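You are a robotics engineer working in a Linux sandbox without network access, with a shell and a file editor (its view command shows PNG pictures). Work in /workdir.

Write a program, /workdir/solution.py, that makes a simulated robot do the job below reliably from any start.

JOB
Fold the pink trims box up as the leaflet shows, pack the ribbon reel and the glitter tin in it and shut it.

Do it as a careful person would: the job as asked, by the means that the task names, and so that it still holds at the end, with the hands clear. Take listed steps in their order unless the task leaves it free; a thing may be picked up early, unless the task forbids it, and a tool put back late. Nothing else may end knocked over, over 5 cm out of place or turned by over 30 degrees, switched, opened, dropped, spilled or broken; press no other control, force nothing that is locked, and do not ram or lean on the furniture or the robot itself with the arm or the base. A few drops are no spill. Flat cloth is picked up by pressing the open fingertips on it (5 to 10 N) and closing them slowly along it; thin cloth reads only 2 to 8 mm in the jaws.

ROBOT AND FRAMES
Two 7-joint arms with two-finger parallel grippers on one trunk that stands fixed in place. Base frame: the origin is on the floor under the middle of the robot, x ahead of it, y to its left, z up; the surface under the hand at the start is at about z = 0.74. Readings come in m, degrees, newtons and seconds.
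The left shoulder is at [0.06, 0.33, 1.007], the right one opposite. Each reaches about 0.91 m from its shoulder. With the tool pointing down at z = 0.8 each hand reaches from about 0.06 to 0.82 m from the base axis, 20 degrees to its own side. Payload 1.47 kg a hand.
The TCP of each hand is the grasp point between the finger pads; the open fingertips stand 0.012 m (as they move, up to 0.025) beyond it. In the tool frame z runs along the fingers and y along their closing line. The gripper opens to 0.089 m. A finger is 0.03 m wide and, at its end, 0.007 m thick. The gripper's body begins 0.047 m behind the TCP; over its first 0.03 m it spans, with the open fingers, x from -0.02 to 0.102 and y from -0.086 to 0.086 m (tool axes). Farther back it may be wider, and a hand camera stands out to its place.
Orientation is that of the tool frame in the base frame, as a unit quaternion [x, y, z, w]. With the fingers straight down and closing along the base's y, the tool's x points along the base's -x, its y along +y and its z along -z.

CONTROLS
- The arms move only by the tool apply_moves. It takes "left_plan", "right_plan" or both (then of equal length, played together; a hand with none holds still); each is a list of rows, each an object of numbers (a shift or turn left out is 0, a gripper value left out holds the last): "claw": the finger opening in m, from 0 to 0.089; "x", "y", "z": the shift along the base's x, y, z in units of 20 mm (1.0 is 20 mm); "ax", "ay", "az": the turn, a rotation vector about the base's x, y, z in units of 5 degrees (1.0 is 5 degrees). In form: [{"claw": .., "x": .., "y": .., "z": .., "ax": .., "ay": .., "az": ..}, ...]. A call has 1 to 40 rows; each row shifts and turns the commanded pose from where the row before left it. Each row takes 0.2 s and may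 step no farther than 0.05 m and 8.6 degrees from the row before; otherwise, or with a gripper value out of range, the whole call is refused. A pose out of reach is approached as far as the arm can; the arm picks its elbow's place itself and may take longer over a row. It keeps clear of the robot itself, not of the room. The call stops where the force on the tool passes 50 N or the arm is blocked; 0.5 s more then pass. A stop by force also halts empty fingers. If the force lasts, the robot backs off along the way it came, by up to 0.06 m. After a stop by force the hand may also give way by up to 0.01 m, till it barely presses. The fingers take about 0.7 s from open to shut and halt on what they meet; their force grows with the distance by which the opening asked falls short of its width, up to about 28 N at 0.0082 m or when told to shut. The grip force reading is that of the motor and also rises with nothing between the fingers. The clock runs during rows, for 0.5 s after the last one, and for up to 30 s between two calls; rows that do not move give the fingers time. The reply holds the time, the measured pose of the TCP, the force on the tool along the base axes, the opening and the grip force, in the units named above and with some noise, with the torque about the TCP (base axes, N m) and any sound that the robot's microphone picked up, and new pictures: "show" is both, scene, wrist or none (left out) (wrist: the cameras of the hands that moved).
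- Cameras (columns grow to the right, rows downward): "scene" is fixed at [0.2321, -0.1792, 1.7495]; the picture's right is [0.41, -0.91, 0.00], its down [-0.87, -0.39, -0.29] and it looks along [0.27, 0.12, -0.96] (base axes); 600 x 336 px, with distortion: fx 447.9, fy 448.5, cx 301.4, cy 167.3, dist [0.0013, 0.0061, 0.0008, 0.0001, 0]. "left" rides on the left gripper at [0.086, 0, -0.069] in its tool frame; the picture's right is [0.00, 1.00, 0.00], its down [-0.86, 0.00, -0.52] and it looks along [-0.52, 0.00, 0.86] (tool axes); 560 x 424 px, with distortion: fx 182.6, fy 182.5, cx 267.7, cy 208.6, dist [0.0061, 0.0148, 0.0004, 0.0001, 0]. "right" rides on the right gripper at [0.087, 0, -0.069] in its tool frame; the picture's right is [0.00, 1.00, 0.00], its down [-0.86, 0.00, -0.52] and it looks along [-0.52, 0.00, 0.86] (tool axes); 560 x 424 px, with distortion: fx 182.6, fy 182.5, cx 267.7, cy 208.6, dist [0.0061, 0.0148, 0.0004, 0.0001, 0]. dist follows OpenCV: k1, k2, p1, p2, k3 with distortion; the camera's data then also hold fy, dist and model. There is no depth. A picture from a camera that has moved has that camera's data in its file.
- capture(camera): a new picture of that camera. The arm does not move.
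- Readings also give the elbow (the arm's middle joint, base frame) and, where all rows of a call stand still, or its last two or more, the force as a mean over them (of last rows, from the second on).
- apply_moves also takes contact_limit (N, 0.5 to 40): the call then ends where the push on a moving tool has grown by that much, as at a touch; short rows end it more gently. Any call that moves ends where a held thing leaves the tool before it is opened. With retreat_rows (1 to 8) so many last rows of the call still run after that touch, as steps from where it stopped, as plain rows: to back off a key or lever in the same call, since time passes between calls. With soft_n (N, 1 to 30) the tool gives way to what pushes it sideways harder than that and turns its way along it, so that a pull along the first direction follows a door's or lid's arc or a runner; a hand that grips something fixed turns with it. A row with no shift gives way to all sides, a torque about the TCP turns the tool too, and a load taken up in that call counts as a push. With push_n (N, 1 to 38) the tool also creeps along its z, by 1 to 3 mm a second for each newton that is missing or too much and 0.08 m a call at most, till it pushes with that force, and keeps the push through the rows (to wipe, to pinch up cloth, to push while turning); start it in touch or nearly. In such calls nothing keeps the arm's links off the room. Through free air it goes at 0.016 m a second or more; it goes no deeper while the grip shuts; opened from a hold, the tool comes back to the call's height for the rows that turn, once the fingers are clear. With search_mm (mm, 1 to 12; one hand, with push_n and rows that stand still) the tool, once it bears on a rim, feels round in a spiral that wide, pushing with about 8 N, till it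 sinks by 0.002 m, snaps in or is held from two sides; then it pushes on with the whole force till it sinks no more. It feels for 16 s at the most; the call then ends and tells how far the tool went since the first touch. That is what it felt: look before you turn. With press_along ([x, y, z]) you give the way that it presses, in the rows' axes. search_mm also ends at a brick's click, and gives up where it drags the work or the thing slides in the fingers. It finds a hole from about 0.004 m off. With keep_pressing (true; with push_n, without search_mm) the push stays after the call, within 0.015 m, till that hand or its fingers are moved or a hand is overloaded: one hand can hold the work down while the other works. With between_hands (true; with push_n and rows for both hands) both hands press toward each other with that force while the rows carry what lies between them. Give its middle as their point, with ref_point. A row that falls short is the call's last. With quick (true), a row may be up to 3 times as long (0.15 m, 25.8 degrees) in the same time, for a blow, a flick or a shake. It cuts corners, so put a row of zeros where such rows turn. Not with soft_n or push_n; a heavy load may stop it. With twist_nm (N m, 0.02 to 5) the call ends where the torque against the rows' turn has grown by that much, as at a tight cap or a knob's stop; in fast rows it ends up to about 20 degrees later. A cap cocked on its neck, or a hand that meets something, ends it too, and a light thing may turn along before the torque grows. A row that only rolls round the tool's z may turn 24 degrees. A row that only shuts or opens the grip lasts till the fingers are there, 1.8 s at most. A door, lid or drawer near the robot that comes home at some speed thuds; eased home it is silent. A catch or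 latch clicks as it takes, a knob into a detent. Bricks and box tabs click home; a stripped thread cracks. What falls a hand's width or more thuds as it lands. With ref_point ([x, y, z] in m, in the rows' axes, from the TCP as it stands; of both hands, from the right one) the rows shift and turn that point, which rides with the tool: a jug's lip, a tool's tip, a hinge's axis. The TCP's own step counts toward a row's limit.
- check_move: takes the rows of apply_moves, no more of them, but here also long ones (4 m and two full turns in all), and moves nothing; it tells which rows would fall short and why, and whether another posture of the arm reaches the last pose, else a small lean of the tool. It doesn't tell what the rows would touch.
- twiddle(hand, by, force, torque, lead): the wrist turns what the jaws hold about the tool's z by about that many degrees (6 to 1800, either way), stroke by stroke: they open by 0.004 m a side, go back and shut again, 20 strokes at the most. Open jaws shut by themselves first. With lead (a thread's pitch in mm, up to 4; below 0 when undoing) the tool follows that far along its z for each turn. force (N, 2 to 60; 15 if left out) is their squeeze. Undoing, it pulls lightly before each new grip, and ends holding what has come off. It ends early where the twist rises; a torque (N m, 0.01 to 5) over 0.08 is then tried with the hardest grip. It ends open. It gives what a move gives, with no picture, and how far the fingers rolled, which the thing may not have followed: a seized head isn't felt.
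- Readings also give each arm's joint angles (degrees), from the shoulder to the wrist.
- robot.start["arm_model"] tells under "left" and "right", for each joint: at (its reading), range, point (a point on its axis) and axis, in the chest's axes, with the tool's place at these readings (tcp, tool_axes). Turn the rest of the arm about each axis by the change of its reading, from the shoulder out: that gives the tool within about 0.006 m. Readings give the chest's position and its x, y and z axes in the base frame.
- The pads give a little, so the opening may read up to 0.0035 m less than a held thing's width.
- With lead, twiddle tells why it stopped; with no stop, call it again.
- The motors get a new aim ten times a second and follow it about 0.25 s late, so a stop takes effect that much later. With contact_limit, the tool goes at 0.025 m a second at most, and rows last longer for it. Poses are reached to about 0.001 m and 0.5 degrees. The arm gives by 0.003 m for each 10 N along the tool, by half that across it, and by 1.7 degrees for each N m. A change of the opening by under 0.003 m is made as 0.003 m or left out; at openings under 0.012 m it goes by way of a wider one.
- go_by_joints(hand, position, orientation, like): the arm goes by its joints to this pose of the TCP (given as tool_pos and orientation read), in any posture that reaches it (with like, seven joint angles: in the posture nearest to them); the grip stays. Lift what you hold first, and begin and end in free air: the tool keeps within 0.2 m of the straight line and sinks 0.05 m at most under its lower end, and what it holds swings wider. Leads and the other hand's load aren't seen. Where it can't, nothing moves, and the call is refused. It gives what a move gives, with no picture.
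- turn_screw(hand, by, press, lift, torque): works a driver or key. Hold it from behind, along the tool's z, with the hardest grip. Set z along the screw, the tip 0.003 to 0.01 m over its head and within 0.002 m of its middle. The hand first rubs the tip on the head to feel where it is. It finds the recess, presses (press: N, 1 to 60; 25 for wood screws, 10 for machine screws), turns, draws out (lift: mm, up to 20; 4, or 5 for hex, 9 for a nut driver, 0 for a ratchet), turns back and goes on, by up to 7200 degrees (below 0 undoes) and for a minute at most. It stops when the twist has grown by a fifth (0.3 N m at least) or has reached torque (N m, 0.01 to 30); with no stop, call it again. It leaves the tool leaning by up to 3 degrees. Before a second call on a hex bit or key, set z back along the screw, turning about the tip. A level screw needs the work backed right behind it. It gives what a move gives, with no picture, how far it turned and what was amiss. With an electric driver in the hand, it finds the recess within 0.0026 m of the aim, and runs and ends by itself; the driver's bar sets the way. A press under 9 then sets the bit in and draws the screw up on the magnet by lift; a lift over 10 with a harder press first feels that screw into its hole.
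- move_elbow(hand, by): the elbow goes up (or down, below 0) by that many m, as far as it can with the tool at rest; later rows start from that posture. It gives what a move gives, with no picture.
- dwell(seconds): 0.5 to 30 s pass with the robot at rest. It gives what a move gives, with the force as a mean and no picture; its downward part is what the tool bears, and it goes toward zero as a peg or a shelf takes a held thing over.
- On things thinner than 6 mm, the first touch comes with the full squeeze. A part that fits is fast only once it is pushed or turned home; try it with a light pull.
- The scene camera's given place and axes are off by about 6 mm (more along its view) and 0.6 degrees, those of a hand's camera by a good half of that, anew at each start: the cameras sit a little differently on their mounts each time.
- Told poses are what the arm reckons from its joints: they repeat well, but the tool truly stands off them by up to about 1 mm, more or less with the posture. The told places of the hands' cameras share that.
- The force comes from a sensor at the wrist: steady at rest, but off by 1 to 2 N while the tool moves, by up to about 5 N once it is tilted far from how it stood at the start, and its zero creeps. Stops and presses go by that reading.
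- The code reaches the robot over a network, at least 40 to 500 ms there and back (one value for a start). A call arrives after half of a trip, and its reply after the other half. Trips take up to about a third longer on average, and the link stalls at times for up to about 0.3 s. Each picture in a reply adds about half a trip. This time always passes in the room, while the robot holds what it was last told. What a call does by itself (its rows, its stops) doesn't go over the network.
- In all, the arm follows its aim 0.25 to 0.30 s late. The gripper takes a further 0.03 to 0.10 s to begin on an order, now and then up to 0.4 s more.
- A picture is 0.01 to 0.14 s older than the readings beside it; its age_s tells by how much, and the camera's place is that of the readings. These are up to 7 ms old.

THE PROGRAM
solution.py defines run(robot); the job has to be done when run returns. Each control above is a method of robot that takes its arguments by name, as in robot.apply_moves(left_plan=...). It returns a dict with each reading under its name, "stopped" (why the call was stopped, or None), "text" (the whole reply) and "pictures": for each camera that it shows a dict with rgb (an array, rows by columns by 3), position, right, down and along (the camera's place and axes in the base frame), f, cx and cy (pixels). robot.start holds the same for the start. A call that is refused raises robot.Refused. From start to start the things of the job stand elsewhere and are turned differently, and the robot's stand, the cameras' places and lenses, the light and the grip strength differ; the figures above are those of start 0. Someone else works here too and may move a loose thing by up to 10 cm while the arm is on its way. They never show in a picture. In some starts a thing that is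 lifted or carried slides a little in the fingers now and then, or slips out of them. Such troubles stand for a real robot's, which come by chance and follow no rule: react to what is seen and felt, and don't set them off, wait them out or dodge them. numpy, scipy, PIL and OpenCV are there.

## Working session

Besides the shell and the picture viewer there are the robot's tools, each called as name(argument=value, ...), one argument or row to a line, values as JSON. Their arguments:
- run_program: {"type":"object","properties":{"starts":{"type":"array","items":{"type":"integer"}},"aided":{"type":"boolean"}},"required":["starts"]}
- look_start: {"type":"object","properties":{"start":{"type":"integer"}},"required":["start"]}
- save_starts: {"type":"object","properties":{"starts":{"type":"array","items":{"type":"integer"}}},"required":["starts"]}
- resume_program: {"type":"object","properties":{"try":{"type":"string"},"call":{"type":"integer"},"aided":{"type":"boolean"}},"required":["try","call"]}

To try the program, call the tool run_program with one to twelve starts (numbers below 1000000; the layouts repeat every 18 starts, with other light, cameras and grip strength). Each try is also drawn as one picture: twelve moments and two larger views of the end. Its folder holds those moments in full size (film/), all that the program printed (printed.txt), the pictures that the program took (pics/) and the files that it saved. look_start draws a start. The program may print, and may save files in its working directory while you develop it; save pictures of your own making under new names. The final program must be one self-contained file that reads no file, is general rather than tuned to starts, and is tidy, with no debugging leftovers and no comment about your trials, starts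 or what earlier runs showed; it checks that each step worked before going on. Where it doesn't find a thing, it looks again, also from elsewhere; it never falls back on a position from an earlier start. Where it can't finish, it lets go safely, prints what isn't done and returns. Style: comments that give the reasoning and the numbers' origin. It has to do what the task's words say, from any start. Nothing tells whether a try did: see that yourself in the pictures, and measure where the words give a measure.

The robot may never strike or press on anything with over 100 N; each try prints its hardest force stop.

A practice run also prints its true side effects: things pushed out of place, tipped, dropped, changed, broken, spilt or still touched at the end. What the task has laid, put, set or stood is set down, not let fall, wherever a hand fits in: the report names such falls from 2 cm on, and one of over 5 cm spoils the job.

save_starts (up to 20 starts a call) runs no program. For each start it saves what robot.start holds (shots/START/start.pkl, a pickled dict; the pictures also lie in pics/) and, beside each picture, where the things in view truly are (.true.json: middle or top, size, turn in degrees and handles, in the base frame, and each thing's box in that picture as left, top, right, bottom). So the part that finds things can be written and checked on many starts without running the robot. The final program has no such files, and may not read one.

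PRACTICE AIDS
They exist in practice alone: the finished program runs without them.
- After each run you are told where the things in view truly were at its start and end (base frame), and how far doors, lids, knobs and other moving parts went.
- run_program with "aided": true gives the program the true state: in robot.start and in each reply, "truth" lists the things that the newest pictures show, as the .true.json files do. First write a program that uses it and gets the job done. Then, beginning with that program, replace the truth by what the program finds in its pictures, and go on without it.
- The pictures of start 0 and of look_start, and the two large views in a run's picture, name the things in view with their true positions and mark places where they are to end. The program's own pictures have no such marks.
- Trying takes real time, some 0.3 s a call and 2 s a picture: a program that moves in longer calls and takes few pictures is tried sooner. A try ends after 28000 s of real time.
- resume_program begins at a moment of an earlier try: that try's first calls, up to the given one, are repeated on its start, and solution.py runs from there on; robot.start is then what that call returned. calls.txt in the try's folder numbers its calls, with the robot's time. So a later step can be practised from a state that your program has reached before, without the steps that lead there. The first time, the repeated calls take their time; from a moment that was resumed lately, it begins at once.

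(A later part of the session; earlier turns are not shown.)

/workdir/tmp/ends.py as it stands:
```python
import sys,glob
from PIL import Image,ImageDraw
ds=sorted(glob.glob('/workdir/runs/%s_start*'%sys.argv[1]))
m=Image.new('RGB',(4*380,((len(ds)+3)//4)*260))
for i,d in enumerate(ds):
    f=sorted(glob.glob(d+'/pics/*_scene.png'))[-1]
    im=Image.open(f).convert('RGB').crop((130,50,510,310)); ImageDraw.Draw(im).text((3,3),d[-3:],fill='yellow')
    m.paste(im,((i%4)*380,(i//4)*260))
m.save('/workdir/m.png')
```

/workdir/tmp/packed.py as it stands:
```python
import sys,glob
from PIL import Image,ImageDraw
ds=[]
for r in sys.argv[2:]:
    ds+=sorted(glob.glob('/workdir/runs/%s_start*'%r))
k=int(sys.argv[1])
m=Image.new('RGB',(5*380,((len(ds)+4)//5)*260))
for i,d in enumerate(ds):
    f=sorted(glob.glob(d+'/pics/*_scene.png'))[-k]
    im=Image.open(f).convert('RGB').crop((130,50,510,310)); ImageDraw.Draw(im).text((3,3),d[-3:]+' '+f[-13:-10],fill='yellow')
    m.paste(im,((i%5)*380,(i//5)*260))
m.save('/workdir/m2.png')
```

View /workdir/m.png

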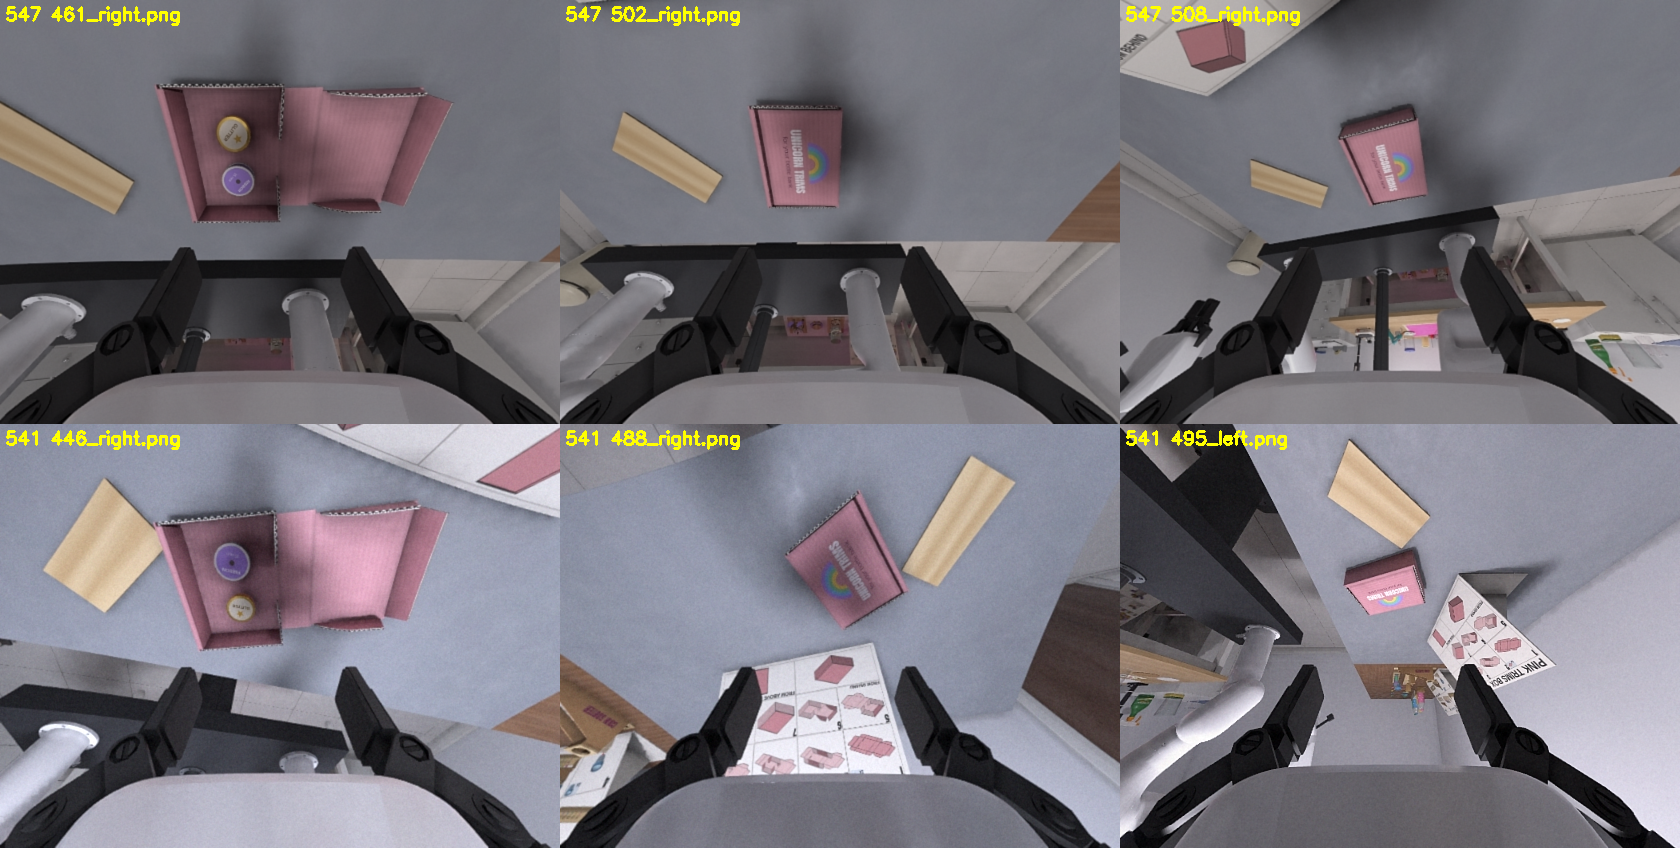

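run_program(
  starts=[534,532,552,553,554,555,556,557,558,559,560,561],
)

```text
start 534: the program ran to its end; ended at 1035 s after 446 calls; force stops 0; side effects: none; picture: runs/116_start534/film.png
truly, at the start (base frame, m): pink trims box middle [0.426, -0.142, 0.741], turned 175.0 degrees; ribbon reel middle [0.437, 0.113, 0.755], turned -11.0 degrees; pink trims box inside top [0.426, -0.144, 0.743], turned 175.0 degrees; glitter tin middle [0.454, 0.202, 0.754], turned -11.0 degrees; ribbon board middle [0.445, 0.158, 0.743], turned -11.0 degrees; pink trims box right side middle [0.308, -0.133, 0.741], turned to -0.0 degrees (shut 90.0, open 0.0); pink trims box front wall middle [0.434, -0.044, 0.741], turned to -0.0 degrees (shut 90.0, open 0.0); pink trims box right front ear middle [0.317, -0.035, 0.741], turned to -0.0 degrees (shut 90.0, open 0.0); pink trims box back wall middle [0.418, -0.24, 0.741], turned to -0.0 degrees (shut 90.0, open 0.0); pink trims box right back ear middle [0.3, -0.23, 0.741], turned to 0.0 degrees (shut 90.0, open 0.0); pink trims box wall top middle [0.437, -0.015, 0.741], turned to -0.0 degrees (shut 90.0, open 0.0); pink trims box inner wall middle [0.439, 0.015, 0.741], turned to 0.0 degrees (shut 90.0, open 0.0); pink trims box left side middle [0.544, -0.152, 0.741], turned to -0.0 degrees (shut 90.0, open 0.0); pink trims box left front ear middle [0.552, -0.055, 0.741], turned to -0.0 degrees (shut 90.0, open 0.0); pink trims box left back ear middle [0.536, -0.249, 0.741], turned to 0.0 degrees (shut 90.0, open 0.0); pink trims box lid middle [0.41, -0.333, 0.741], turned to 0.0 degrees (shut 90.0, open 0.0)
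truly, at the end (base frame, m): pink trims box middle [0.426, -0.163, 0.741], turned 179.0 degrees; ribbon reel middle [0.392, -0.162, 0.752], turned -10.0 degrees; pink trims box inside top [0.426, -0.165, 0.743], turned 179.0 degrees; glitter tin middle [0.461, -0.162, 0.751], turned -10.0 degrees; ribbon board middle [0.445, 0.158, 0.743], turned -11.0 degrees; pink trims box right back ear middle [0.363, -0.231, 0.768], turned to 89.5 degrees (shut 90.0, open 0.0); pink trims box back wall middle [0.426, -0.236, 0.768], turned to 87.7 degrees (shut 90.0, open 0.0)
truly, parts that move: pink trims box right side turns from 90 (shut) to 0 (open) degrees: -0 at the start, -0 to 130 on the way, 89.7 at the end; pink trims box front wall turns from 90 (shut) to 0 (open) degrees: -0 at the start, -0 to 90.3 on the way, 89.5 at the end; pink trims box right front ear turns from 90 (shut) to 0 (open) degrees: -0 at the start, -0 to 138.6 on the way, 89.6 at the end; pink trims box back wall turns from 90 (shut) to 0 (open) degrees: -0 at the start, -0.3 to 90.5 on the way, 87.7 at the end; pink trims box right back ear turns from 90 (shut) to 0 (open) degrees: 0 at the start, 0 to 157 on the way, 89.5 at the end; pink trims box wall top turns from 90 (shut) to 0 (open) degrees: -0 at the start, -0 to 98 on the way, 82.8 at the end; pink trims box inner wall turns from 90 (shut) to 0 (open) degrees: 0 at the start, 0 to 108.7 on the way, 96.4 at the end; pink trims box left side turns from 90 (shut) to 0 (open) degrees: -0 at the start, -0 to 130.2 on the way, 89.5 at the end
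The box is folded, packed and shut.

start 532: the program ran to its end; ended at 1089 s after 463 calls; force stops 0; side effects: none; picture: runs/116_start532/film.png
truly, at the start (base frame, m): pink trims box middle [0.507, -0.191, 0.741], turned -161.0 degrees; ribbon reel middle [0.436, 0.077, 0.755], turned -39.0 degrees; pink trims box inside top [0.508, -0.193, 0.743], turned -161.0 degrees; glitter tin middle [0.493, 0.147, 0.754], turned -39.0 degrees; ribbon board middle [0.465, 0.112, 0.743], turned -39.0 degrees; pink trims box back wall middle [0.539, -0.284, 0.741], turned to -0.0 degrees (shut 90.0, open 0.0); pink trims box right back ear middle [0.427, -0.322, 0.741], turned to 0.0 degrees (shut 90.0, open 0.0); pink trims box inner wall middle [0.455, -0.042, 0.741], turned to -0.0 degrees (shut 90.0, open 0.0); pink trims box lid middle [0.569, -0.372, 0.741], turned to 0.0 degrees (shut 90.0, open 0.0); pink trims box left front ear middle [0.587, -0.06, 0.741], turned to -0.0 degrees (shut 90.0, open 0.0); pink trims box right side middle [0.395, -0.23, 0.741], turned to -0.0 degrees (shut 90.0, open 0.0); pink trims box right lid wing middle [0.469, -0.41, 0.741], turned to 0.0 degrees (shut 90.0, open 0.0); pink trims box wall top middle [0.465, -0.07, 0.741], turned to -0.0 degrees (shut 90.0, open 0.0); pink trims box front wall middle [0.475, -0.098, 0.741], turned to -0.0 degrees (shut 90.0, open 0.0); pink trims box left back ear middle [0.65, -0.245, 0.741], turned to 0.0 degrees (shut 90.0, open 0.0); pink trims box left lid wing middle [0.672, -0.34, 0.741], turned to 0.0 degrees (shut 90.0, open 0.0)
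truly, at the end (base frame, m): ribbon board middle [0.465, 0.112, 0.743], turned -39.0 degrees
truly, parts that move: pink trims box back wall turns from 90 (shut) to 0 (open) degrees: -0 at the start, -0.2 to 90.5 on the way, 87.8 at the end; pink trims box right back ear turns from 90 (shut) to 0 (open) degrees: 0 at the start, 0 to 162.4 on the way, 89.6 at the end; pink trims box inner wall turns from 90 (shut) to 0 (open) degrees: -0 at the start, -0 to 108.7 on the way, 96 at the end; pink trims box lid turns from 90 (shut) to 0 (open) degrees: 0 at the start, -0.1 to 94.5 on the way, 94.5 at the end; pink trims box left front ear turns from 90 (shut) to 0 (open) degrees: -0 at the start, -0 to 138.4 on the way, 89.6 at the end; pink trims box right side turns from 90 (shut) to 0 (open) degrees: -0 at the start, -0 to 127.9 on the way, 89.7 at the end; pink trims box right lid wing turns from 90 (shut) to 0 (open) degrees: 0 at the start, 0 to 172 on the way, 98.3 at the end; pink trims box wall top turns from 90 (shut) to 0 (open) degrees: -0 at the start, -0 to 98 on the way, 83.2 at the end
The box is folded, packed and shut.

start 552: the program ran to its end; ended at 973 s after 445 calls; force stops 0; side effects: none; picture: runs/116_start552/film.png
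truly, at the start (base frame, m): pink trims box middle [0.426, -0.142, 0.741], turned 175.0 degrees; ribbon reel middle [0.437, 0.113, 0.755], turned -11.0 degrees; pink trims box inside top [0.426, -0.144, 0.743], turned 175.0 degrees; glitter tin middle [0.454, 0.202, 0.754], turned -11.0 degrees; ribbon board middle [0.445, 0.158, 0.743], turned -11.0 degrees; pink trims box back wall middle [0.418, -0.24, 0.741], turned to -0.0 degrees (shut 90.0, open 0.0); pink trims box left side middle [0.544, -0.152, 0.741], turned to -0.0 degrees (shut 90.0, open 0.0); pink trims box front wall middle [0.434, -0.044, 0.741], turned to -0.0 degrees (shut 90.0, open 0.0); pink trims box right side middle [0.308, -0.133, 0.741], turned to -0.0 degrees (shut 90.0, open 0.0); pink trims box left back ear middle [0.536, -0.249, 0.741], turned to 0.0 degrees (shut 90.0, open 0.0); pink trims box wall top middle [0.437, -0.015, 0.741], turned to -0.0 degrees (shut 90.0, open 0.0); pink trims box inner wall middle [0.439, 0.015, 0.741], turned to 0.0 degrees (shut 90.0, open 0.0); pink trims box left front ear middle [0.552, -0.055, 0.741], turned to -0.0 degrees (shut 90.0, open 0.0); pink trims box right back ear middle [0.3, -0.23, 0.741], turned to 0.0 degrees (shut 90.0, open 0.0); pink trims box right front ear middle [0.317, -0.035, 0.741], turned to -0.0 degrees (shut 90.0, open 0.0); pink trims box lid middle [0.41, -0.333, 0.741], turned to 0.0 degrees (shut 90.0, open 0.0)
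truly, at the end (base frame, m): pink trims box middle [0.428, -0.158, 0.741], turned 179.0 degrees; ribbon reel middle [0.393, -0.156, 0.752], turned -10.0 degrees; pink trims box inside top [0.428, -0.159, 0.743], turned 179.0 degrees; glitter tin middle [0.464, -0.158, 0.751], turned -10.0 degrees; ribbon board middle [0.445, 0.158, 0.743], turned -11.0 degrees; pink trims box right back ear middle [0.365, -0.225, 0.768], turned to 89.5 degrees (shut 90.0, open 0.0); pink trims box back wall middle [0.427, -0.23, 0.768], turned to 87.8 degrees (shut 90.0, open 0.0)
truly, parts that move: pink trims box back wall turns from 90 (shut) to 0 (open) degrees: -0 at the start, -0.3 to 90.5 on the way, 87.8 at the end; pink trims box left side turns from 90 (shut) to 0 (open) degrees: -0 at the start, -0 to 129.9 on the way, 89.7 at the end; pink trims box front wall turns from 90 (shut) to 0 (open) degrees: -0 at the start, -0 to 89.9 on the way, 89.5 at the end; pink trims box right side turns from 90 (shut) to 0 (open) degrees: -0 at the start, -0 to 127.9 on the way, 89.7 at the end; pink trims box left back ear turns from 90 (shut) to 0 (open) degrees: 0 at the start, 0 to 162.1 on the way, 89.5 at the end; pink trims box wall top turns from 90 (shut) to 0 (open) degrees: -0 at the start, -0 to 97.9 on the way, 81.7 at the end; pink trims box inner wall turns from 90 (shut) to 0 (open) degrees: 0 at the start, 0 to 108.9 on the way, 97.4 at the end; pink trims box left front ear turns from 90 (shut) to 0 (open) degrees: -0 at the start, -0 to 137 on the way, 89.6 at the end
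The box is folded, packed and shut.

start 553: the program ran to its end; ended at 914 s after 411 calls; force stops 0; side effects: none; picture: runs/116_start553/film.png
truly, at the start (base frame, m): pink trims box middle [0.448, -0.21, 0.741], turned 174.0 degrees; ribbon reel middle [0.542, 0.099, 0.755], turned 43.0 degrees; pink trims box inside top [0.448, -0.212, 0.743], turned 174.0 degrees; glitter tin middle [0.48, 0.165, 0.754], turned 43.0 degrees; pink trims box left lid wing middle [0.532, -0.415, 0.741], turned to 0.0 degrees (shut 90.0, open 0.0); pink trims box left back ear middle [0.554, -0.32, 0.741], turned to 0.0 degrees (shut 90.0, open 0.0); pink trims box lid middle [0.427, -0.4, 0.741], turned to 0.0 degrees (shut 90.0, open 0.0); pink trims box back wall middle [0.437, -0.308, 0.741], turned to -0.0 degrees (shut 90.0, open 0.0); pink trims box lid flap middle [0.417, -0.488, 0.741], turned to 0.0 degrees (shut 90.0, open 0.0); pink trims box left side middle [0.566, -0.223, 0.741], turned to -0.0 degrees (shut 90.0, open 0.0); pink trims box right lid wing middle [0.32, -0.391, 0.741], turned to 0.0 degrees (shut 90.0, open 0.0); ribbon board middle [0.511, 0.132, 0.743], turned 43.0 degrees; pink trims box right back ear middle [0.32, -0.293, 0.741], turned to 0.0 degrees (shut 90.0, open 0.0); pink trims box right side middle [0.331, -0.197, 0.741], turned to -0.0 degrees (shut 90.0, open 0.0); pink trims box left front ear middle [0.576, -0.126, 0.741], turned to -0.0 degrees (shut 90.0, open 0.0); pink trims box inner wall middle [0.466, -0.053, 0.741], turned to 0.0 degrees (shut 90.0, open 0.0)
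truly, at the end (base frame, m): ribbon board middle [0.511, 0.132, 0.743], turned 43.0 degrees; pink trims box wall top middle [0.45, 0.011, 0.795], turned to 81.9 degrees (shut 90.0, open 0.0); pink trims box front wall middle [0.45, 0.014, 0.768], turned to 89.5 degrees (shut 90.0, open 0.0); pink trims box inner wall middle [0.45, 0.007, 0.769], turned to 97.2 degrees (shut 90.0, open 0.0)
truly, parts that move: pink trims box left lid wing turns from 90 (shut) to 0 (open) degrees: 0 at the start, 0 to 172 on the way, 98.4 at the end; pink trims box left back ear turns from 90 (shut) to 0 (open) degrees: 0 at the start, 0 to 162.8 on the way, 89.5 at the end; pink trims box lid turns from 90 (shut) to 0 (open) degrees: 0 at the start, -0.1 to 94.1 on the way, 94.1 at the end; pink trims box back wall turns from 90 (shut) to 0 (open) degrees: -0 at the start, -0.4 to 90.5 on the way, 87.8 at the end; pink trims box lid flap turns from 90 (shut) to 0 (open) degrees: 0 at the start, 0 to 130.2 on the way, 85.7 at the end; pink trims box left side turns from 90 (shut) to 0 (open) degrees: -0 at the start, -0 to 131.1 on the way, 89.6 at the end; pink trims box right lid wing turns from 90 (shut) to 0 (open) degrees: 0 at the start, 0 to 172 on the way, 98.2 at the end; pink trims box right back ear turns from 90 (shut) to 0 (open) degrees: 0 at the start, 0 to 153.5 on the way, 89.5 at the end
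The box is folded, packed and shut.

start 554: the program ran to its end; ended at 916 s after 417 calls; force stops 0; side effects: none; picture: runs/116_start554/film.png
truly, at the start (base frame, m): pink trims box middle [0.48, -0.197, 0.741], turned -141.0 degrees; ribbon reel middle [0.492, 0.206, 0.755], turned -147.0 degrees; pink trims box inside top [0.481, -0.199, 0.743], turned -141.0 degrees; glitter tin middle [0.541, 0.131, 0.754], turned -147.0 degrees; pink trims box right side middle [0.389, -0.272, 0.741], turned to 0.0 degrees (shut 90.0, open 0.0); pink trims box right back ear middle [0.451, -0.347, 0.741], turned to 0.0 degrees (shut 90.0, open 0.0); pink trims box back wall middle [0.542, -0.273, 0.741], turned to -0.0 degrees (shut 90.0, open 0.0); pink trims box right front ear middle [0.327, -0.196, 0.741], turned to -0.0 degrees (shut 90.0, open 0.0); pink trims box front wall middle [0.418, -0.121, 0.741], turned to -0.0 degrees (shut 90.0, open 0.0); pink trims box wall top middle [0.399, -0.098, 0.741], turned to -0.0 degrees (shut 90.0, open 0.0); ribbon board middle [0.517, 0.168, 0.743], turned -147.0 degrees; pink trims box left side middle [0.572, -0.123, 0.741], turned to -0.0 degrees (shut 90.0, open 0.0); pink trims box inner wall middle [0.381, -0.075, 0.741], turned to 0.0 degrees (shut 90.0, open 0.0); pink trims box right lid wing middle [0.52, -0.416, 0.741], turned to 0.0 degrees (shut 90.0, open 0.0); pink trims box lid middle [0.601, -0.345, 0.741], turned to 0.0 degrees (shut 90.0, open 0.0); pink trims box left back ear middle [0.633, -0.198, 0.741], turned to 0.0 degrees (shut 90.0, open 0.0)
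truly, at the end (base frame, m): pink trims box middle [0.487, -0.061, 0.741], turned 178.0 degrees; ribbon board middle [0.517, 0.168, 0.743], turned -147.0 degrees; pink trims box wall top middle [0.489, 0.008, 0.795], turned to 82.8 degrees (shut 90.0, open 0.0); pink trims box front wall middle [0.489, 0.011, 0.768], turned to 89.5 degrees (shut 90.0, open 0.0); pink trims box inner wall middle [0.489, 0.004, 0.769], turned to 96.3 degrees (shut 90.0, open 0.0)
truly, parts that move: pink trims box right side turns from 90 (shut) to 0 (open) degrees: 0 at the start, 0 to 130.8 on the way, 89.7 at the end; pink trims box right back ear turns from 90 (shut) to 0 (open) degrees: 0 at the start, 0 to 160.5 on the way, 90.4 at the end; pink trims box back wall turns from 90 (shut) to 0 (open) degrees: -0 at the start, -0.2 to 90.5 on the way, 87.8 at the end; pink trims box right front ear turns from 90 (shut) to 0 (open) degrees: -0 at the start, -0 to 136.7 on the way, 89.6 at the end; pink trims box front wall turns from 90 (shut) to 0 (open) degrees: -0 at the start, -0 to 90.4 on the way, 89.5 at the end; pink trims box wall top turns from 90 (shut) to 0 (open) degrees: -0 at the start, -0 to 98.2 on the way, 82.8 at the end; pink trims box left side turns from 90 (shut) to 0 (open) degrees: -0 at the start, -0 to 129.4 on the way, 89.6 at the end; pink trims box inner wall turns from 90 (shut) to 0 (open) degrees: 0 at the start, 0 to 109.2 on the way, 96.3 at the end
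The box is folded, packed and shut.

start 555: the program ran to its end; ended at 1092 s after 478 calls; force stops 0; side effects: none; picture: runs/116_start555/film.png
truly, at the start (base frame, m): pink trims box middle [0.506, -0.178, 0.741], turned 147.0 degrees; ribbon reel middle [0.537, 0.198, 0.755], turned 134.0 degrees; pink trims box inside top [0.505, -0.18, 0.743], turned 147.0 degrees; glitter tin middle [0.473, 0.135, 0.754], turned 134.0 degrees; ribbon board middle [0.505, 0.167, 0.743], turned 134.0 degrees; pink trims box back wall middle [0.452, -0.26, 0.741], turned to -0.0 degrees (shut 90.0, open 0.0); pink trims box right back ear middle [0.354, -0.195, 0.741], turned to 0.0 degrees (shut 90.0, open 0.0); pink trims box right front ear middle [0.461, -0.032, 0.741], turned to -0.0 degrees (shut 90.0, open 0.0); pink trims box right lid wing middle [0.31, -0.282, 0.741], turned to 0.0 degrees (shut 90.0, open 0.0); pink trims box lid middle [0.401, -0.338, 0.741], turned to 0.0 degrees (shut 90.0, open 0.0); pink trims box right side middle [0.407, -0.113, 0.741], turned to -0.0 degrees (shut 90.0, open 0.0); pink trims box left back ear middle [0.551, -0.324, 0.741], turned to 0.0 degrees (shut 90.0, open 0.0); pink trims box lid flap middle [0.353, -0.412, 0.741], turned to 0.0 degrees (shut 90.0, open 0.0); pink trims box left lid wing middle [0.489, -0.399, 0.741], turned to 0.0 degrees (shut 90.0, open 0.0); pink trims box inner wall middle [0.592, -0.046, 0.741], turned to -0.0 degrees (shut 90.0, open 0.0); pink trims box left side middle [0.605, -0.243, 0.741], turned to -0.0 degrees (shut 90.0, open 0.0)
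truly, at the end (base frame, m): ribbon board middle [0.505, 0.167, 0.743], turned 134.0 degrees; pink trims box wall top middle [0.506, 0.001, 0.795], turned to 82.4 degrees (shut 90.0, open 0.0)
truly, parts that move: pink trims box back wall turns from 90 (shut) to 0 (open) degrees: -0 at the start, -0.2 to 90.6 on the way, 87.8 at the end; pink trims box right back ear turns from 90 (shut) to 0 (open) degrees: 0 at the start, 0 to 161.5 on the way, 89.6 at the end; pink trims box right front ear turns from 90 (shut) to 0 (open) degrees: -0 at the start, -0 to 141.1 on the way, 89.6 at the end; pink trims box right lid wing turns from 90 (shut) to 0 (open) degrees: 0 at the start, 0 to 172 on the way, 98.6 at the end; pink trims box lid turns from 90 (shut) to 0 (open) degrees: 0 at the start, -0.1 to 94.4 on the way, 94.4 at the end; pink trims box right side turns from 90 (shut) to 0 (open) degrees: -0 at the start, -0 to 129.8 on the way, 89.7 at the end; pink trims box left back ear turns from 90 (shut) to 0 (open) degrees: 0 at the start, 0 to 160.7 on the way, 89.5 at the end; pink trims box lid flap turns from 90 (shut) to 0 (open) degrees: 0 at the start, 0 to 129.3 on the way, 85.4 at the end
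The box is folded, packed and shut.

start 556: the program ran to its end; ended at 1146 s after 495 calls; force stops 0; side effects: none; picture: runs/116_start556/film.png
truly, at the start (base frame, m): pink trims box middle [0.576, -0.258, 0.741], turned -178.0 degrees; ribbon reel middle [0.553, 0.108, 0.755], turned -177.0 degrees; pink trims box inside top [0.576, -0.26, 0.743], turned -178.0 degrees; glitter tin middle [0.558, 0.018, 0.754], turned -177.0 degrees; pink trims box right side middle [0.458, -0.261, 0.741], turned to -0.0 degrees (shut 90.0, open 0.0); pink trims box right back ear middle [0.461, -0.359, 0.741], turned to 0.0 degrees (shut 90.0, open 0.0); pink trims box back wall middle [0.579, -0.356, 0.741], turned to -0.0 degrees (shut 90.0, open 0.0); pink trims box right front ear middle [0.455, -0.164, 0.741], turned to -0.0 degrees (shut 90.0, open 0.0); pink trims box right lid wing middle [0.475, -0.455, 0.741], turned to 0.0 degrees (shut 90.0, open 0.0); pink trims box front wall middle [0.573, -0.16, 0.741], turned to -0.0 degrees (shut 90.0, open 0.0); pink trims box lid middle [0.582, -0.449, 0.741], turned to 0.0 degrees (shut 90.0, open 0.0); pink trims box wall top middle [0.572, -0.13, 0.741], turned to -0.0 degrees (shut 90.0, open 0.0); pink trims box inner wall middle [0.571, -0.1, 0.741], turned to -0.0 degrees (shut 90.0, open 0.0); pink trims box left side middle [0.694, -0.254, 0.741], turned to -0.0 degrees (shut 90.0, open 0.0); pink trims box left back ear middle [0.697, -0.352, 0.741], turned to 0.0 degrees (shut 90.0, open 0.0); ribbon board middle [0.556, 0.063, 0.743], turned -177.0 degrees
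truly, at the end (base frame, m): pink trims box middle [0.577, -0.207, 0.741], turned 180.0 degrees
truly, parts that move: pink trims box right side turns from 90 (shut) to 0 (open) degrees: -0 at the start, -0 to 127.3 on the way, 89.7 at the end; pink trims box right back ear turns from 90 (shut) to 0 (open) degrees: 0 at the start, 0 to 162.4 on the way, 89.7 at the end; pink trims box back wall turns from 90 (shut) to 0 (open) degrees: -0 at the start, -0.3 to 90.5 on the way, 87.8 at the end; pink trims box right front ear turns from 90 (shut) to 0 (open) degrees: -0 at the start, -0 to 142 on the way, 89.6 at the end; pink trims box right lid wing turns from 90 (shut) to 0 (open) degrees: 0 at the start, 0 to 172 on the way, 98.3 at the end; pink trims box front wall turns from 90 (shut) to 0 (open) degrees: -0 at the start, -0 to 90.4 on the way, 89.5 at the end; pink trims box lid turns from 90 (shut) to 0 (open) degrees: 0 at the start, -0.1 to 94.3 on the way, 94.2 at the end; pink trims box wall top turns from 90 (shut) to 0 (open) degrees: -0 at the start, -0 to 98.2 on the way, 82.1 at the end
The box is folded, packed and shut.

start 557: the program ran to its end; ended at 1087 s after 465 calls; force stops 0; side effects: none; picture: runs/116_start557/film.png
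truly, at the start (base frame, m): pink trims box middle [0.339, -0.089, 0.741], turned 174.0 degrees; ribbon reel middle [0.481, 0.186, 0.755], turned 104.0 degrees; pink trims box inside top [0.339, -0.09, 0.743], turned 174.0 degrees; glitter tin middle [0.393, 0.165, 0.754], turned 104.0 degrees; pink trims box left back ear middle [0.446, -0.198, 0.741], turned to 0.0 degrees (shut 90.0, open 0.0); pink trims box left side middle [0.457, -0.101, 0.741], turned to -0.0 degrees (shut 90.0, open 0.0); ribbon board middle [0.437, 0.175, 0.743], turned 104.0 degrees; pink trims box back wall middle [0.329, -0.186, 0.741], turned to -0.0 degrees (shut 90.0, open 0.0); pink trims box left lid wing middle [0.425, -0.293, 0.741], turned to 0.0 degrees (shut 90.0, open 0.0); pink trims box lid middle [0.319, -0.279, 0.741], turned to 0.0 degrees (shut 90.0, open 0.0); pink trims box left front ear middle [0.467, -0.004, 0.741], turned to -0.0 degrees (shut 90.0, open 0.0); pink trims box front wall middle [0.349, 0.009, 0.741], turned to -0.0 degrees (shut 90.0, open 0.0); pink trims box wall top middle [0.353, 0.039, 0.741], turned to -0.0 degrees (shut 90.0, open 0.0); pink trims box right back ear middle [0.211, -0.173, 0.741], turned to 0.0 degrees (shut 90.0, open 0.0); pink trims box right side middle [0.222, -0.076, 0.741], turned to -0.0 degrees (shut 90.0, open 0.0); pink trims box lid flap middle [0.309, -0.367, 0.741], turned to 0.0 degrees (shut 90.0, open 0.0)
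truly, at the end (base frame, m): ribbon board middle [0.437, 0.175, 0.743], turned 104.0 degrees; pink trims box wall top middle [0.415, 0.001, 0.795], turned to 82.8 degrees (shut 90.0, open 0.0); pink trims box front wall middle [0.415, 0.004, 0.768], turned to 89.5 degrees (shut 90.0, open 0.0); pink trims box inner wall middle [0.415, -0.003, 0.769], turned to 96.4 degrees (shut 90.0, open 0.0)
truly, parts that move: pink trims box left back ear turns from 90 (shut) to 0 (open) degrees: 0 at the start, 0 to 160 on the way, 90 at the end; pink trims box left side turns from 90 (shut) to 0 (open) degrees: -0 at the start, -0 to 129.8 on the way, 89.7 at the end; pink trims box back wall turns from 90 (shut) to 0 (open) degrees: -0 at the start, -0.3 to 90.5 on the way, 87.8 at the end; pink trims box left lid wing turns from 90 (shut) to 0 (open) degrees: 0 at the start, 0 to 172 on the way, 98.7 at the end; pink trims box lid turns from 90 (shut) to 0 (open) degrees: 0 at the start, -0.1 to 94.6 on the way, 94.6 at the end; pink trims box left front ear turns from 90 (shut) to 0 (open) degrees: -0 at the start, -0 to 137.8 on the way, 89.6 at the end; pink trims box front wall turns from 90 (shut) to 0 (open) degrees: -0 at the start, -0 to 89.9 on the way, 89.5 at the end; pink trims box wall top turns from 90 (shut) to 0 (open) degrees: -0 at the start, -0 to 97.8 on the way, 82.8 at the end
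While trying to pack the glitter tin: the fingers did not close on the glitter tin.
The box is folded, packed and shut.

start 558: the program ran to its end; ended at 1090 s after 459 calls; force stops 0; side effects: none; picture: runs/116_start558/film.png
truly, at the start (base frame, m): pink trims box middle [0.537, -0.191, 0.741], turned 168.0 degrees; ribbon reel middle [0.443, 0.145, 0.755], turned -130.0 degrees; pink trims box inside top [0.536, -0.193, 0.743], turned 168.0 degrees; glitter tin middle [0.512, 0.087, 0.754], turned -130.0 degrees; pink trims box back wall middle [0.516, -0.287, 0.741], turned to -0.0 degrees (shut 90.0, open 0.0); pink trims box lid middle [0.496, -0.378, 0.741], turned to 0.0 degrees (shut 90.0, open 0.0); pink trims box right back ear middle [0.401, -0.261, 0.741], turned to 0.0 degrees (shut 90.0, open 0.0); pink trims box right lid wing middle [0.391, -0.358, 0.741], turned to 0.0 degrees (shut 90.0, open 0.0); pink trims box right side middle [0.421, -0.166, 0.741], turned to -0.0 degrees (shut 90.0, open 0.0); pink trims box lid flap middle [0.477, -0.465, 0.741], turned to 0.0 degrees (shut 90.0, open 0.0); pink trims box left lid wing middle [0.6, -0.404, 0.741], turned to 0.0 degrees (shut 90.0, open 0.0); pink trims box left back ear middle [0.631, -0.312, 0.741], turned to 0.0 degrees (shut 90.0, open 0.0); pink trims box left side middle [0.652, -0.216, 0.741], turned to -0.0 degrees (shut 90.0, open 0.0); pink trims box front wall middle [0.558, -0.095, 0.741], turned to -0.0 degrees (shut 90.0, open 0.0); ribbon board middle [0.477, 0.116, 0.743], turned -130.0 degrees; pink trims box right front ear middle [0.442, -0.071, 0.741], turned to -0.0 degrees (shut 90.0, open 0.0)
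truly, at the end (base frame, m): pink trims box middle [0.491, -0.055, 0.741], turned 178.0 degrees; ribbon reel middle [0.529, -0.059, 0.752], turned -130.0 degrees; pink trims box inside top [0.491, -0.057, 0.743], turned 178.0 degrees; glitter tin middle [0.513, 0.087, 0.754], turned -130.0 degrees; ribbon board middle [0.477, 0.116, 0.743], turned -130.0 degrees; pink trims box lid flap middle [0.482, -0.318, 0.763], turned to 75.9 degrees (shut 90.0, open 0.0); pink trims box right lid wing middle [0.401, -0.247, 0.761], turned to 99.3 degrees (shut 90.0, open 0.0); pink trims box wall top middle [0.494, 0.013, 0.795], turned to 83.9 degrees (shut 90.0, open 0.0); pink trims box front wall middle [0.494, 0.017, 0.768], turned to 89.5 degrees (shut 90.0, open 0.0); pink trims box inner wall middle [0.493, 0.009, 0.769], turned to 95.3 degrees (shut 90.0, open 0.0)
truly, parts that move: pink trims box back wall turns from 90 (shut) to 0 (open) degrees: -0 at the start, -0.3 to 0.1 on the way, 0 at the end; pink trims box lid turns from 90 (shut) to 0 (open) degrees: 0 at the start, -0.1 to 0.2 on the way, -0 at the end; pink trims box right back ear turns from 90 (shut) to 0 (open) degrees: 0 at the start, 0 to 157.7 on the way, 92 at the end; pink trims box right lid wing turns from 90 (shut) to 0 (open) degrees: 0 at the start, 0 to 172 on the way, 99.3 at the end; pink trims box right side turns from 90 (shut) to 0 (open) degrees: -0 at the start, -0 to 127.4 on the way, 89.4 at the end; pink trims box lid flap turns from 90 (shut) to 0 (open) degrees: 0 at the start, 0 to 128.7 on the way, 75.9 at the end; pink trims box left lid wing turns from 90 (shut) to 0 (open) degrees: 0 at the start, 0 to 172 on the way, 99.5 at the end; pink trims box left back ear turns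 from 90 (shut) to 0 (open) degrees: 0 at the start, 0 to 160.9 on the way, 93.6 at the end
While trying to pack the glitter tin: the glitter tin is not where it was.
While trying to pack the glitter tin: the fingers did not close on the glitter tin.
While trying to pack the glitter tin: the glitter tin is not where it was.
While trying to pack the glitter tin: the fingers met something on their way down.
While trying to pack the glitter tin: the glitter tin is not where it was.
While trying to pack the glitter tin: the fingers did not close on the glitter tin.
Stopped: 6 attempts to pack the glitter tin failed. Not done: pack the glitter tin; shut the lid.

start 559: the program ran to its end; ended at 1078 s after 475 calls; force stops 1, the hardest at 50 N; side effects: none; picture: runs/116_start559/film.png
truly, at the start (base frame, m): pink trims box middle [0.593, -0.159, 0.741], turned 144.0 degrees; ribbon reel middle [0.617, 0.14, 0.755], turned 53.0 degrees; pink trims box inside top [0.592, -0.16, 0.743], turned 144.0 degrees; glitter tin middle [0.545, 0.194, 0.754], turned 53.0 degrees; pink trims box back wall middle [0.536, -0.238, 0.741], turned to -0.0 degrees (shut 90.0, open 0.0); pink trims box left back ear middle [0.632, -0.307, 0.741], turned to 0.0 degrees (shut 90.0, open 0.0); pink trims box lid middle [0.481, -0.314, 0.741], turned to -0.0 degrees (shut 90.0, open 0.0); pink trims box left lid wing middle [0.566, -0.379, 0.741], turned to 0.0 degrees (shut 90.0, open 0.0); pink trims box left side middle [0.689, -0.228, 0.741], turned to -0.0 degrees (shut 90.0, open 0.0); pink trims box lid flap middle [0.429, -0.385, 0.741], turned to 0.0 degrees (shut 90.0, open 0.0); pink trims box right lid wing middle [0.393, -0.253, 0.741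], turned to 0.0 degrees (shut 90.0, open 0.0); pink trims box right back ear middle [0.441, -0.169, 0.741], turned to 0.0 degrees (shut 90.0, open 0.0); ribbon board middle [0.581, 0.167, 0.743], turned 53.0 degrees; pink trims box right side middle [0.498, -0.089, 0.741], turned to -0.0 degrees (shut 90.0, open 0.0); pink trims box front wall middle [0.651, -0.079, 0.741], turned to -0.0 degrees (shut 90.0, open 0.0); pink trims box left front ear middle [0.746, -0.149, 0.741], turned to -0.0 degrees (shut 90.0, open 0.0)
truly, at the end (base frame, m): ribbon board middle [0.581, 0.167, 0.743], turned 53.0 degrees
truly, parts that move: pink trims box back wall turns from 90 (shut) to 0 (open) degrees: -0 at the start, -0.2 to 90.6 on the way, 87.9 at the end; pink trims box left back ear turns from 90 (shut) to 0 (open) degrees: 0 at the start, 0 to 160.6 on the way, 90.8 at the end; pink trims box lid turns from 90 (shut) to 0 (open) degrees: -0 at the start, -0.1 to 94.6 on the way, 94.6 at the end; pink trims box left lid wing turns from 90 (shut) to 0 (open) degrees: 0 at the start, 0 to 172 on the way, 98.5 at the end; pink trims box left side turns from 90 (shut) to 0 (open) degrees: -0 at the start, -0 to 130.6 on the way, 89.8 at the end; pink trims box lid flap turns from 90 (shut) to 0 (open) degrees: 0 at the start, 0 to 130.3 on the way, 85.2 at the end; pink trims box right lid wing turns from 90 (shut) to 0 (open) degrees: 0 at the start, 0 to 172 on the way, 98.2 at the end; pink trims box right back ear turns from 90 (shut) to 0 (open) degrees: 0 at the start, 0 to 161.8 on the way, 90.8 at the end
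While trying to fold up a side: the left hand was stopped: stopped in row 13 (right hand): the force on the tool passed its limit at 50 N (the readings are from after the stop); the commanded pose is now the measured one.
The box is folded, packed and shut.

start 560: the program ran to its end; ended at 969 s after 435 calls; force stops 0; side effects: none; picture: runs/116_start560/film.png
truly, at the start (base frame, m): pink trims box middle [0.459, -0.156, 0.741], turned 169.0 degrees; ribbon reel middle [0.476, 0.114, 0.755], turned -115.0 degrees; pink trims box inside top [0.458, -0.157, 0.743], turned 169.0 degrees; glitter tin middle [0.557, 0.076, 0.754], turned -115.0 degrees; pink trims box back wall middle [0.44, -0.252, 0.741], turned to -0.0 degrees (shut 90.0, open 0.0); pink trims box lid middle [0.423, -0.343, 0.741], turned to 0.0 degrees (shut 90.0, open 0.0); pink trims box right back ear middle [0.325, -0.229, 0.741], turned to 0.0 degrees (shut 90.0, open 0.0); pink trims box left back ear middle [0.556, -0.273, 0.741], turned to 0.0 degrees (shut 90.0, open 0.0); pink trims box right side middle [0.343, -0.133, 0.741], turned to -0.0 degrees (shut 90.0, open 0.0); pink trims box right lid wing middle [0.317, -0.327, 0.741], turned to 0.0 degrees (shut 90.0, open 0.0); pink trims box left side middle [0.575, -0.178, 0.741], turned to -0.0 degrees (shut 90.0, open 0.0); pink trims box left lid wing middle [0.528, -0.366, 0.741], turned to 0.0 degrees (shut 90.0, open 0.0); ribbon board middle [0.517, 0.095, 0.743], turned -115.0 degrees; pink trims box front wall middle [0.477, -0.059, 0.741], turned to -0.0 degrees (shut 90.0, open 0.0); pink trims box lid flap middle [0.407, -0.43, 0.741], turned to 0.0 degrees (shut 90.0, open 0.0); pink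 trims box wall top middle [0.483, -0.03, 0.741], turned to -0.0 degrees (shut 90.0, open 0.0)
truly, at the end (base frame, m): pink trims box middle [0.459, -0.189, 0.741], turned -180.0 degrees; ribbon reel middle [0.423, -0.188, 0.752], turned -114.0 degrees; glitter tin middle [0.495, -0.188, 0.751], turned -115.0 degrees; pink trims box right back ear middle [0.396, -0.257, 0.768], turned to 89.5 degrees (shut 90.0, open 0.0); ribbon board middle [0.517, 0.095, 0.743], turned -115.0 degrees; pink trims box back wall middle [0.459, -0.261, 0.768], turned to 87.7 degrees (shut 90.0, open 0.0); pink trims box right lid wing middle [0.375, -0.193, 0.773], turned to 98.3 degrees (shut 90.0, open 0.0); pink trims box right side middle [0.367, -0.189, 0.768], turned to 89.6 degrees (shut 90.0, open 0.0)
truly, parts that move: pink trims box back wall turns from 90 (shut) to 0 (open) degrees: -0 at the start, -0.4 to 90.5 on the way, 87.7 at the end; pink trims box lid turns from 90 (shut) to 0 (open) degrees: 0 at the start, -0.1 to 93.6 on the way, 93.6 at the end; pink trims box right back ear turns from 90 (shut) to 0 (open) degrees: 0 at the start, 0 to 157.2 on the way, 89.5 at the end; pink trims box left back ear turns from 90 (shut) to 0 (open) degrees: 0 at the start, 0 to 160.6 on the way, 89.5 at the end; pink trims box right side turns from 90 (shut) to 0 (open) degrees: -0 at the start, -0 to 127.9 on the way, 89.6 at the end; pink trims box right lid wing turns from 90 (shut) to 0 (open) degrees: 0 at the start, 0 to 172 on the way, 98.3 at the end; pink trims box left side turns from 90 (shut) to 0 (open) degrees: -0 at the start, -0 to 131.3 on the way, 89.6 at the end; pink trims box left lid wing turns from 90 (shut) to 0 (open) degrees: 0 at the start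, 0 to 172 on the way, 98.2 at the end
The box is folded, packed and shut.

start 561: the program ran to its end; ended at 1022 s after 457 calls; force stops 0; side effects: none; picture: runs/116_start561/film.png
truly, at the start (base frame, m): pink trims box middle [0.529, -0.085, 0.741], turned -147.0 degrees; ribbon reel middle [0.619, 0.218, 0.755], turned 68.0 degrees; pink trims box inside top [0.53, -0.086, 0.743], turned -147.0 degrees; glitter tin middle [0.535, 0.252, 0.754], turned 68.0 degrees; pink trims box right side middle [0.429, -0.149, 0.741], turned to -0.0 degrees (shut 90.0, open 0.0); pink trims box right back ear middle [0.482, -0.231, 0.741], turned to 0.0 degrees (shut 90.0, open 0.0); pink trims box right front ear middle [0.377, -0.066, 0.741], turned to -0.0 degrees (shut 90.0, open 0.0); pink trims box back wall middle [0.582, -0.168, 0.741], turned to -0.0 degrees (shut 90.0, open 0.0); pink trims box front wall middle [0.476, -0.002, 0.741], turned to -0.0 degrees (shut 90.0, open 0.0); pink trims box wall top middle [0.46, 0.023, 0.741], turned to -0.0 degrees (shut 90.0, open 0.0); pink trims box inner wall middle [0.444, 0.048, 0.741], turned to -0.0 degrees (shut 90.0, open 0.0); pink trims box right lid wing middle [0.544, -0.306, 0.741], turned to 0.0 degrees (shut 90.0, open 0.0); ribbon board middle [0.577, 0.235, 0.743], turned 68.0 degrees; pink trims box lid middle [0.632, -0.246, 0.741], turned to 0.0 degrees (shut 90.0, open 0.0); pink trims box left front ear middle [0.575, 0.061, 0.741], turned to -0.0 degrees (shut 90.0, open 0.0); pink trims box left side middle [0.628, -0.021, 0.741], turned to -0.0 degrees (shut 90.0, open 0.0)
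truly, at the end (base frame, m): pink trims box middle [0.53, 0.026, 0.741], turned -161.0 degrees; pink trims box wall top middle [0.508, 0.091, 0.795], turned to 84.3 degrees (shut 90.0, open 0.0); ribbon board middle [0.577, 0.235, 0.743], turned 68.0 degrees; pink trims box front wall middle [0.507, 0.094, 0.768], turned to 89.5 degrees (shut 90.0, open 0.0); pink trims box inner wall middle [0.509, 0.088, 0.769], turned to 94.8 degrees (shut 90.0, open 0.0); pink trims box right side middle [0.444, -0.004, 0.768], turned to 89.6 degrees (shut 90.0, open 0.0); pink trims box lid middle [0.533, 0.02, 0.793], turned to 93.7 degrees (shut 90.0, open 0.0)
truly, parts that move: pink trims box right side turns from 90 (shut) to 0 (open) degrees: -0 at the start, -0 to 129.8 on the way, 89.6 at the end; pink trims box right back ear turns from 90 (shut) to 0 (open) degrees: 0 at the start, 0 to 145.7 on the way, 89.5 at the end; pink trims box right front ear turns from 90 (shut) to 0 (open) degrees: -0 at the start, -0 to 138.9 on the way, 89.6 at the end; pink trims box back wall turns from 90 (shut) to 0 (open) degrees: -0 at the start, -1.2 to 90.5 on the way, 87.8 at the end; pink trims box front wall turns from 90 (shut) to 0 (open) degrees: -0 at the start, -0 to 90.3 on the way, 89.5 at the end; pink trims box wall top turns from 90 (shut) to 0 (open) degrees: -0 at the start, -0 to 97.9 on the way, 84.3 at the end; pink trims box inner wall turns from 90 (shut) to 0 (open) degrees: -0 at the start, -0 to 109.3 on the way, 94.8 at the end; pink trims box right lid wing turns from 90 (shut) to 0 (open) degrees: 0 at the start, 0 to 172 on the way, 98.2 at the end
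While trying to pack the ribbon reel: the left hand was stopped: stopped in row 8 (left hand): the held thing left the tool; the commanded pose is now the measured one.
The box is folded, packed and shut.
```

```bash
cd /workdir; ls runs | tail -30; cmp solution.py tmp/final_114.py && echo same; cat runs/116_start558/printed.txt | tail -60; ls runs/116_start558/pics | tail -60
```

```text
113_start534
113_start535
113_start536
113_start537
113_start538
113_start539
115_start540
115_start541
115_start542
115_start543
115_start544
115_start545
115_start546
115_start547
115_start548
115_start549
115_start550
115_start551
116_start532
116_start534
116_start552
116_start553
116_start554
116_start555
116_start556
116_start557
116_start558
116_start559
116_start560
116_start561
same
While trying to pack the glitter tin: the glitter tin is not where it was.
While trying to pack the glitter tin: the fingers did not close on the glitter tin.
While trying to pack the glitter tin: the glitter tin is not where it was.
While trying to pack the glitter tin: the fingers met something on their way down.
While trying to pack the glitter tin: the glitter tin is not where it was.
While trying to pack the glitter tin: the fingers did not close on the glitter tin.
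Stopped: 6 attempts to pack the glitter tin failed. Not done: pack the glitter tin; shut the lid.
413_left.json
413_left.png
416_left.json
416_left.png
420_right.json
420_right.png
422_scene.json
422_scene.png
424_left.json
424_left.png
427_left.json
427_left.png
430_left.json
430_left.png
433_left.json
433_left.png
437_left.json
437_left.png
444_scene.json
444_scene.png
447_left.json
447_left.png
450_left.json
450_left.png
453_left.json
453_left.png
456_left.json
456_left.png
459_right.json
459_right.png
461_scene.json
461_scene.png
463_left.json
463_left.png
466_left.json
466_left.png
469_left.json
469_left.png
472_right.json
472_right.png
477_scene.json
477_scene.png
479_left.json
479_left.png
482_left.json
482_left.png
485_right.json
485_right.png
487_scene.json
487_scene.png
489_left.json
489_left.png
492_left.json
492_left.png
495_right.json
495_right.png
502_scene.json
502_scene.png
504_left.json
504_left.png
```

```bash
cd /workdir; python tmp/ends.py 116; python tmp/packed.py 3 116; ls -la m.png m2.png
```

```text
-rw-r--r-- 1 agent agent 1606470 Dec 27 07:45 m.png
-rw-r--r-- 1 agent agent 1634420 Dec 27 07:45 m2.png
```

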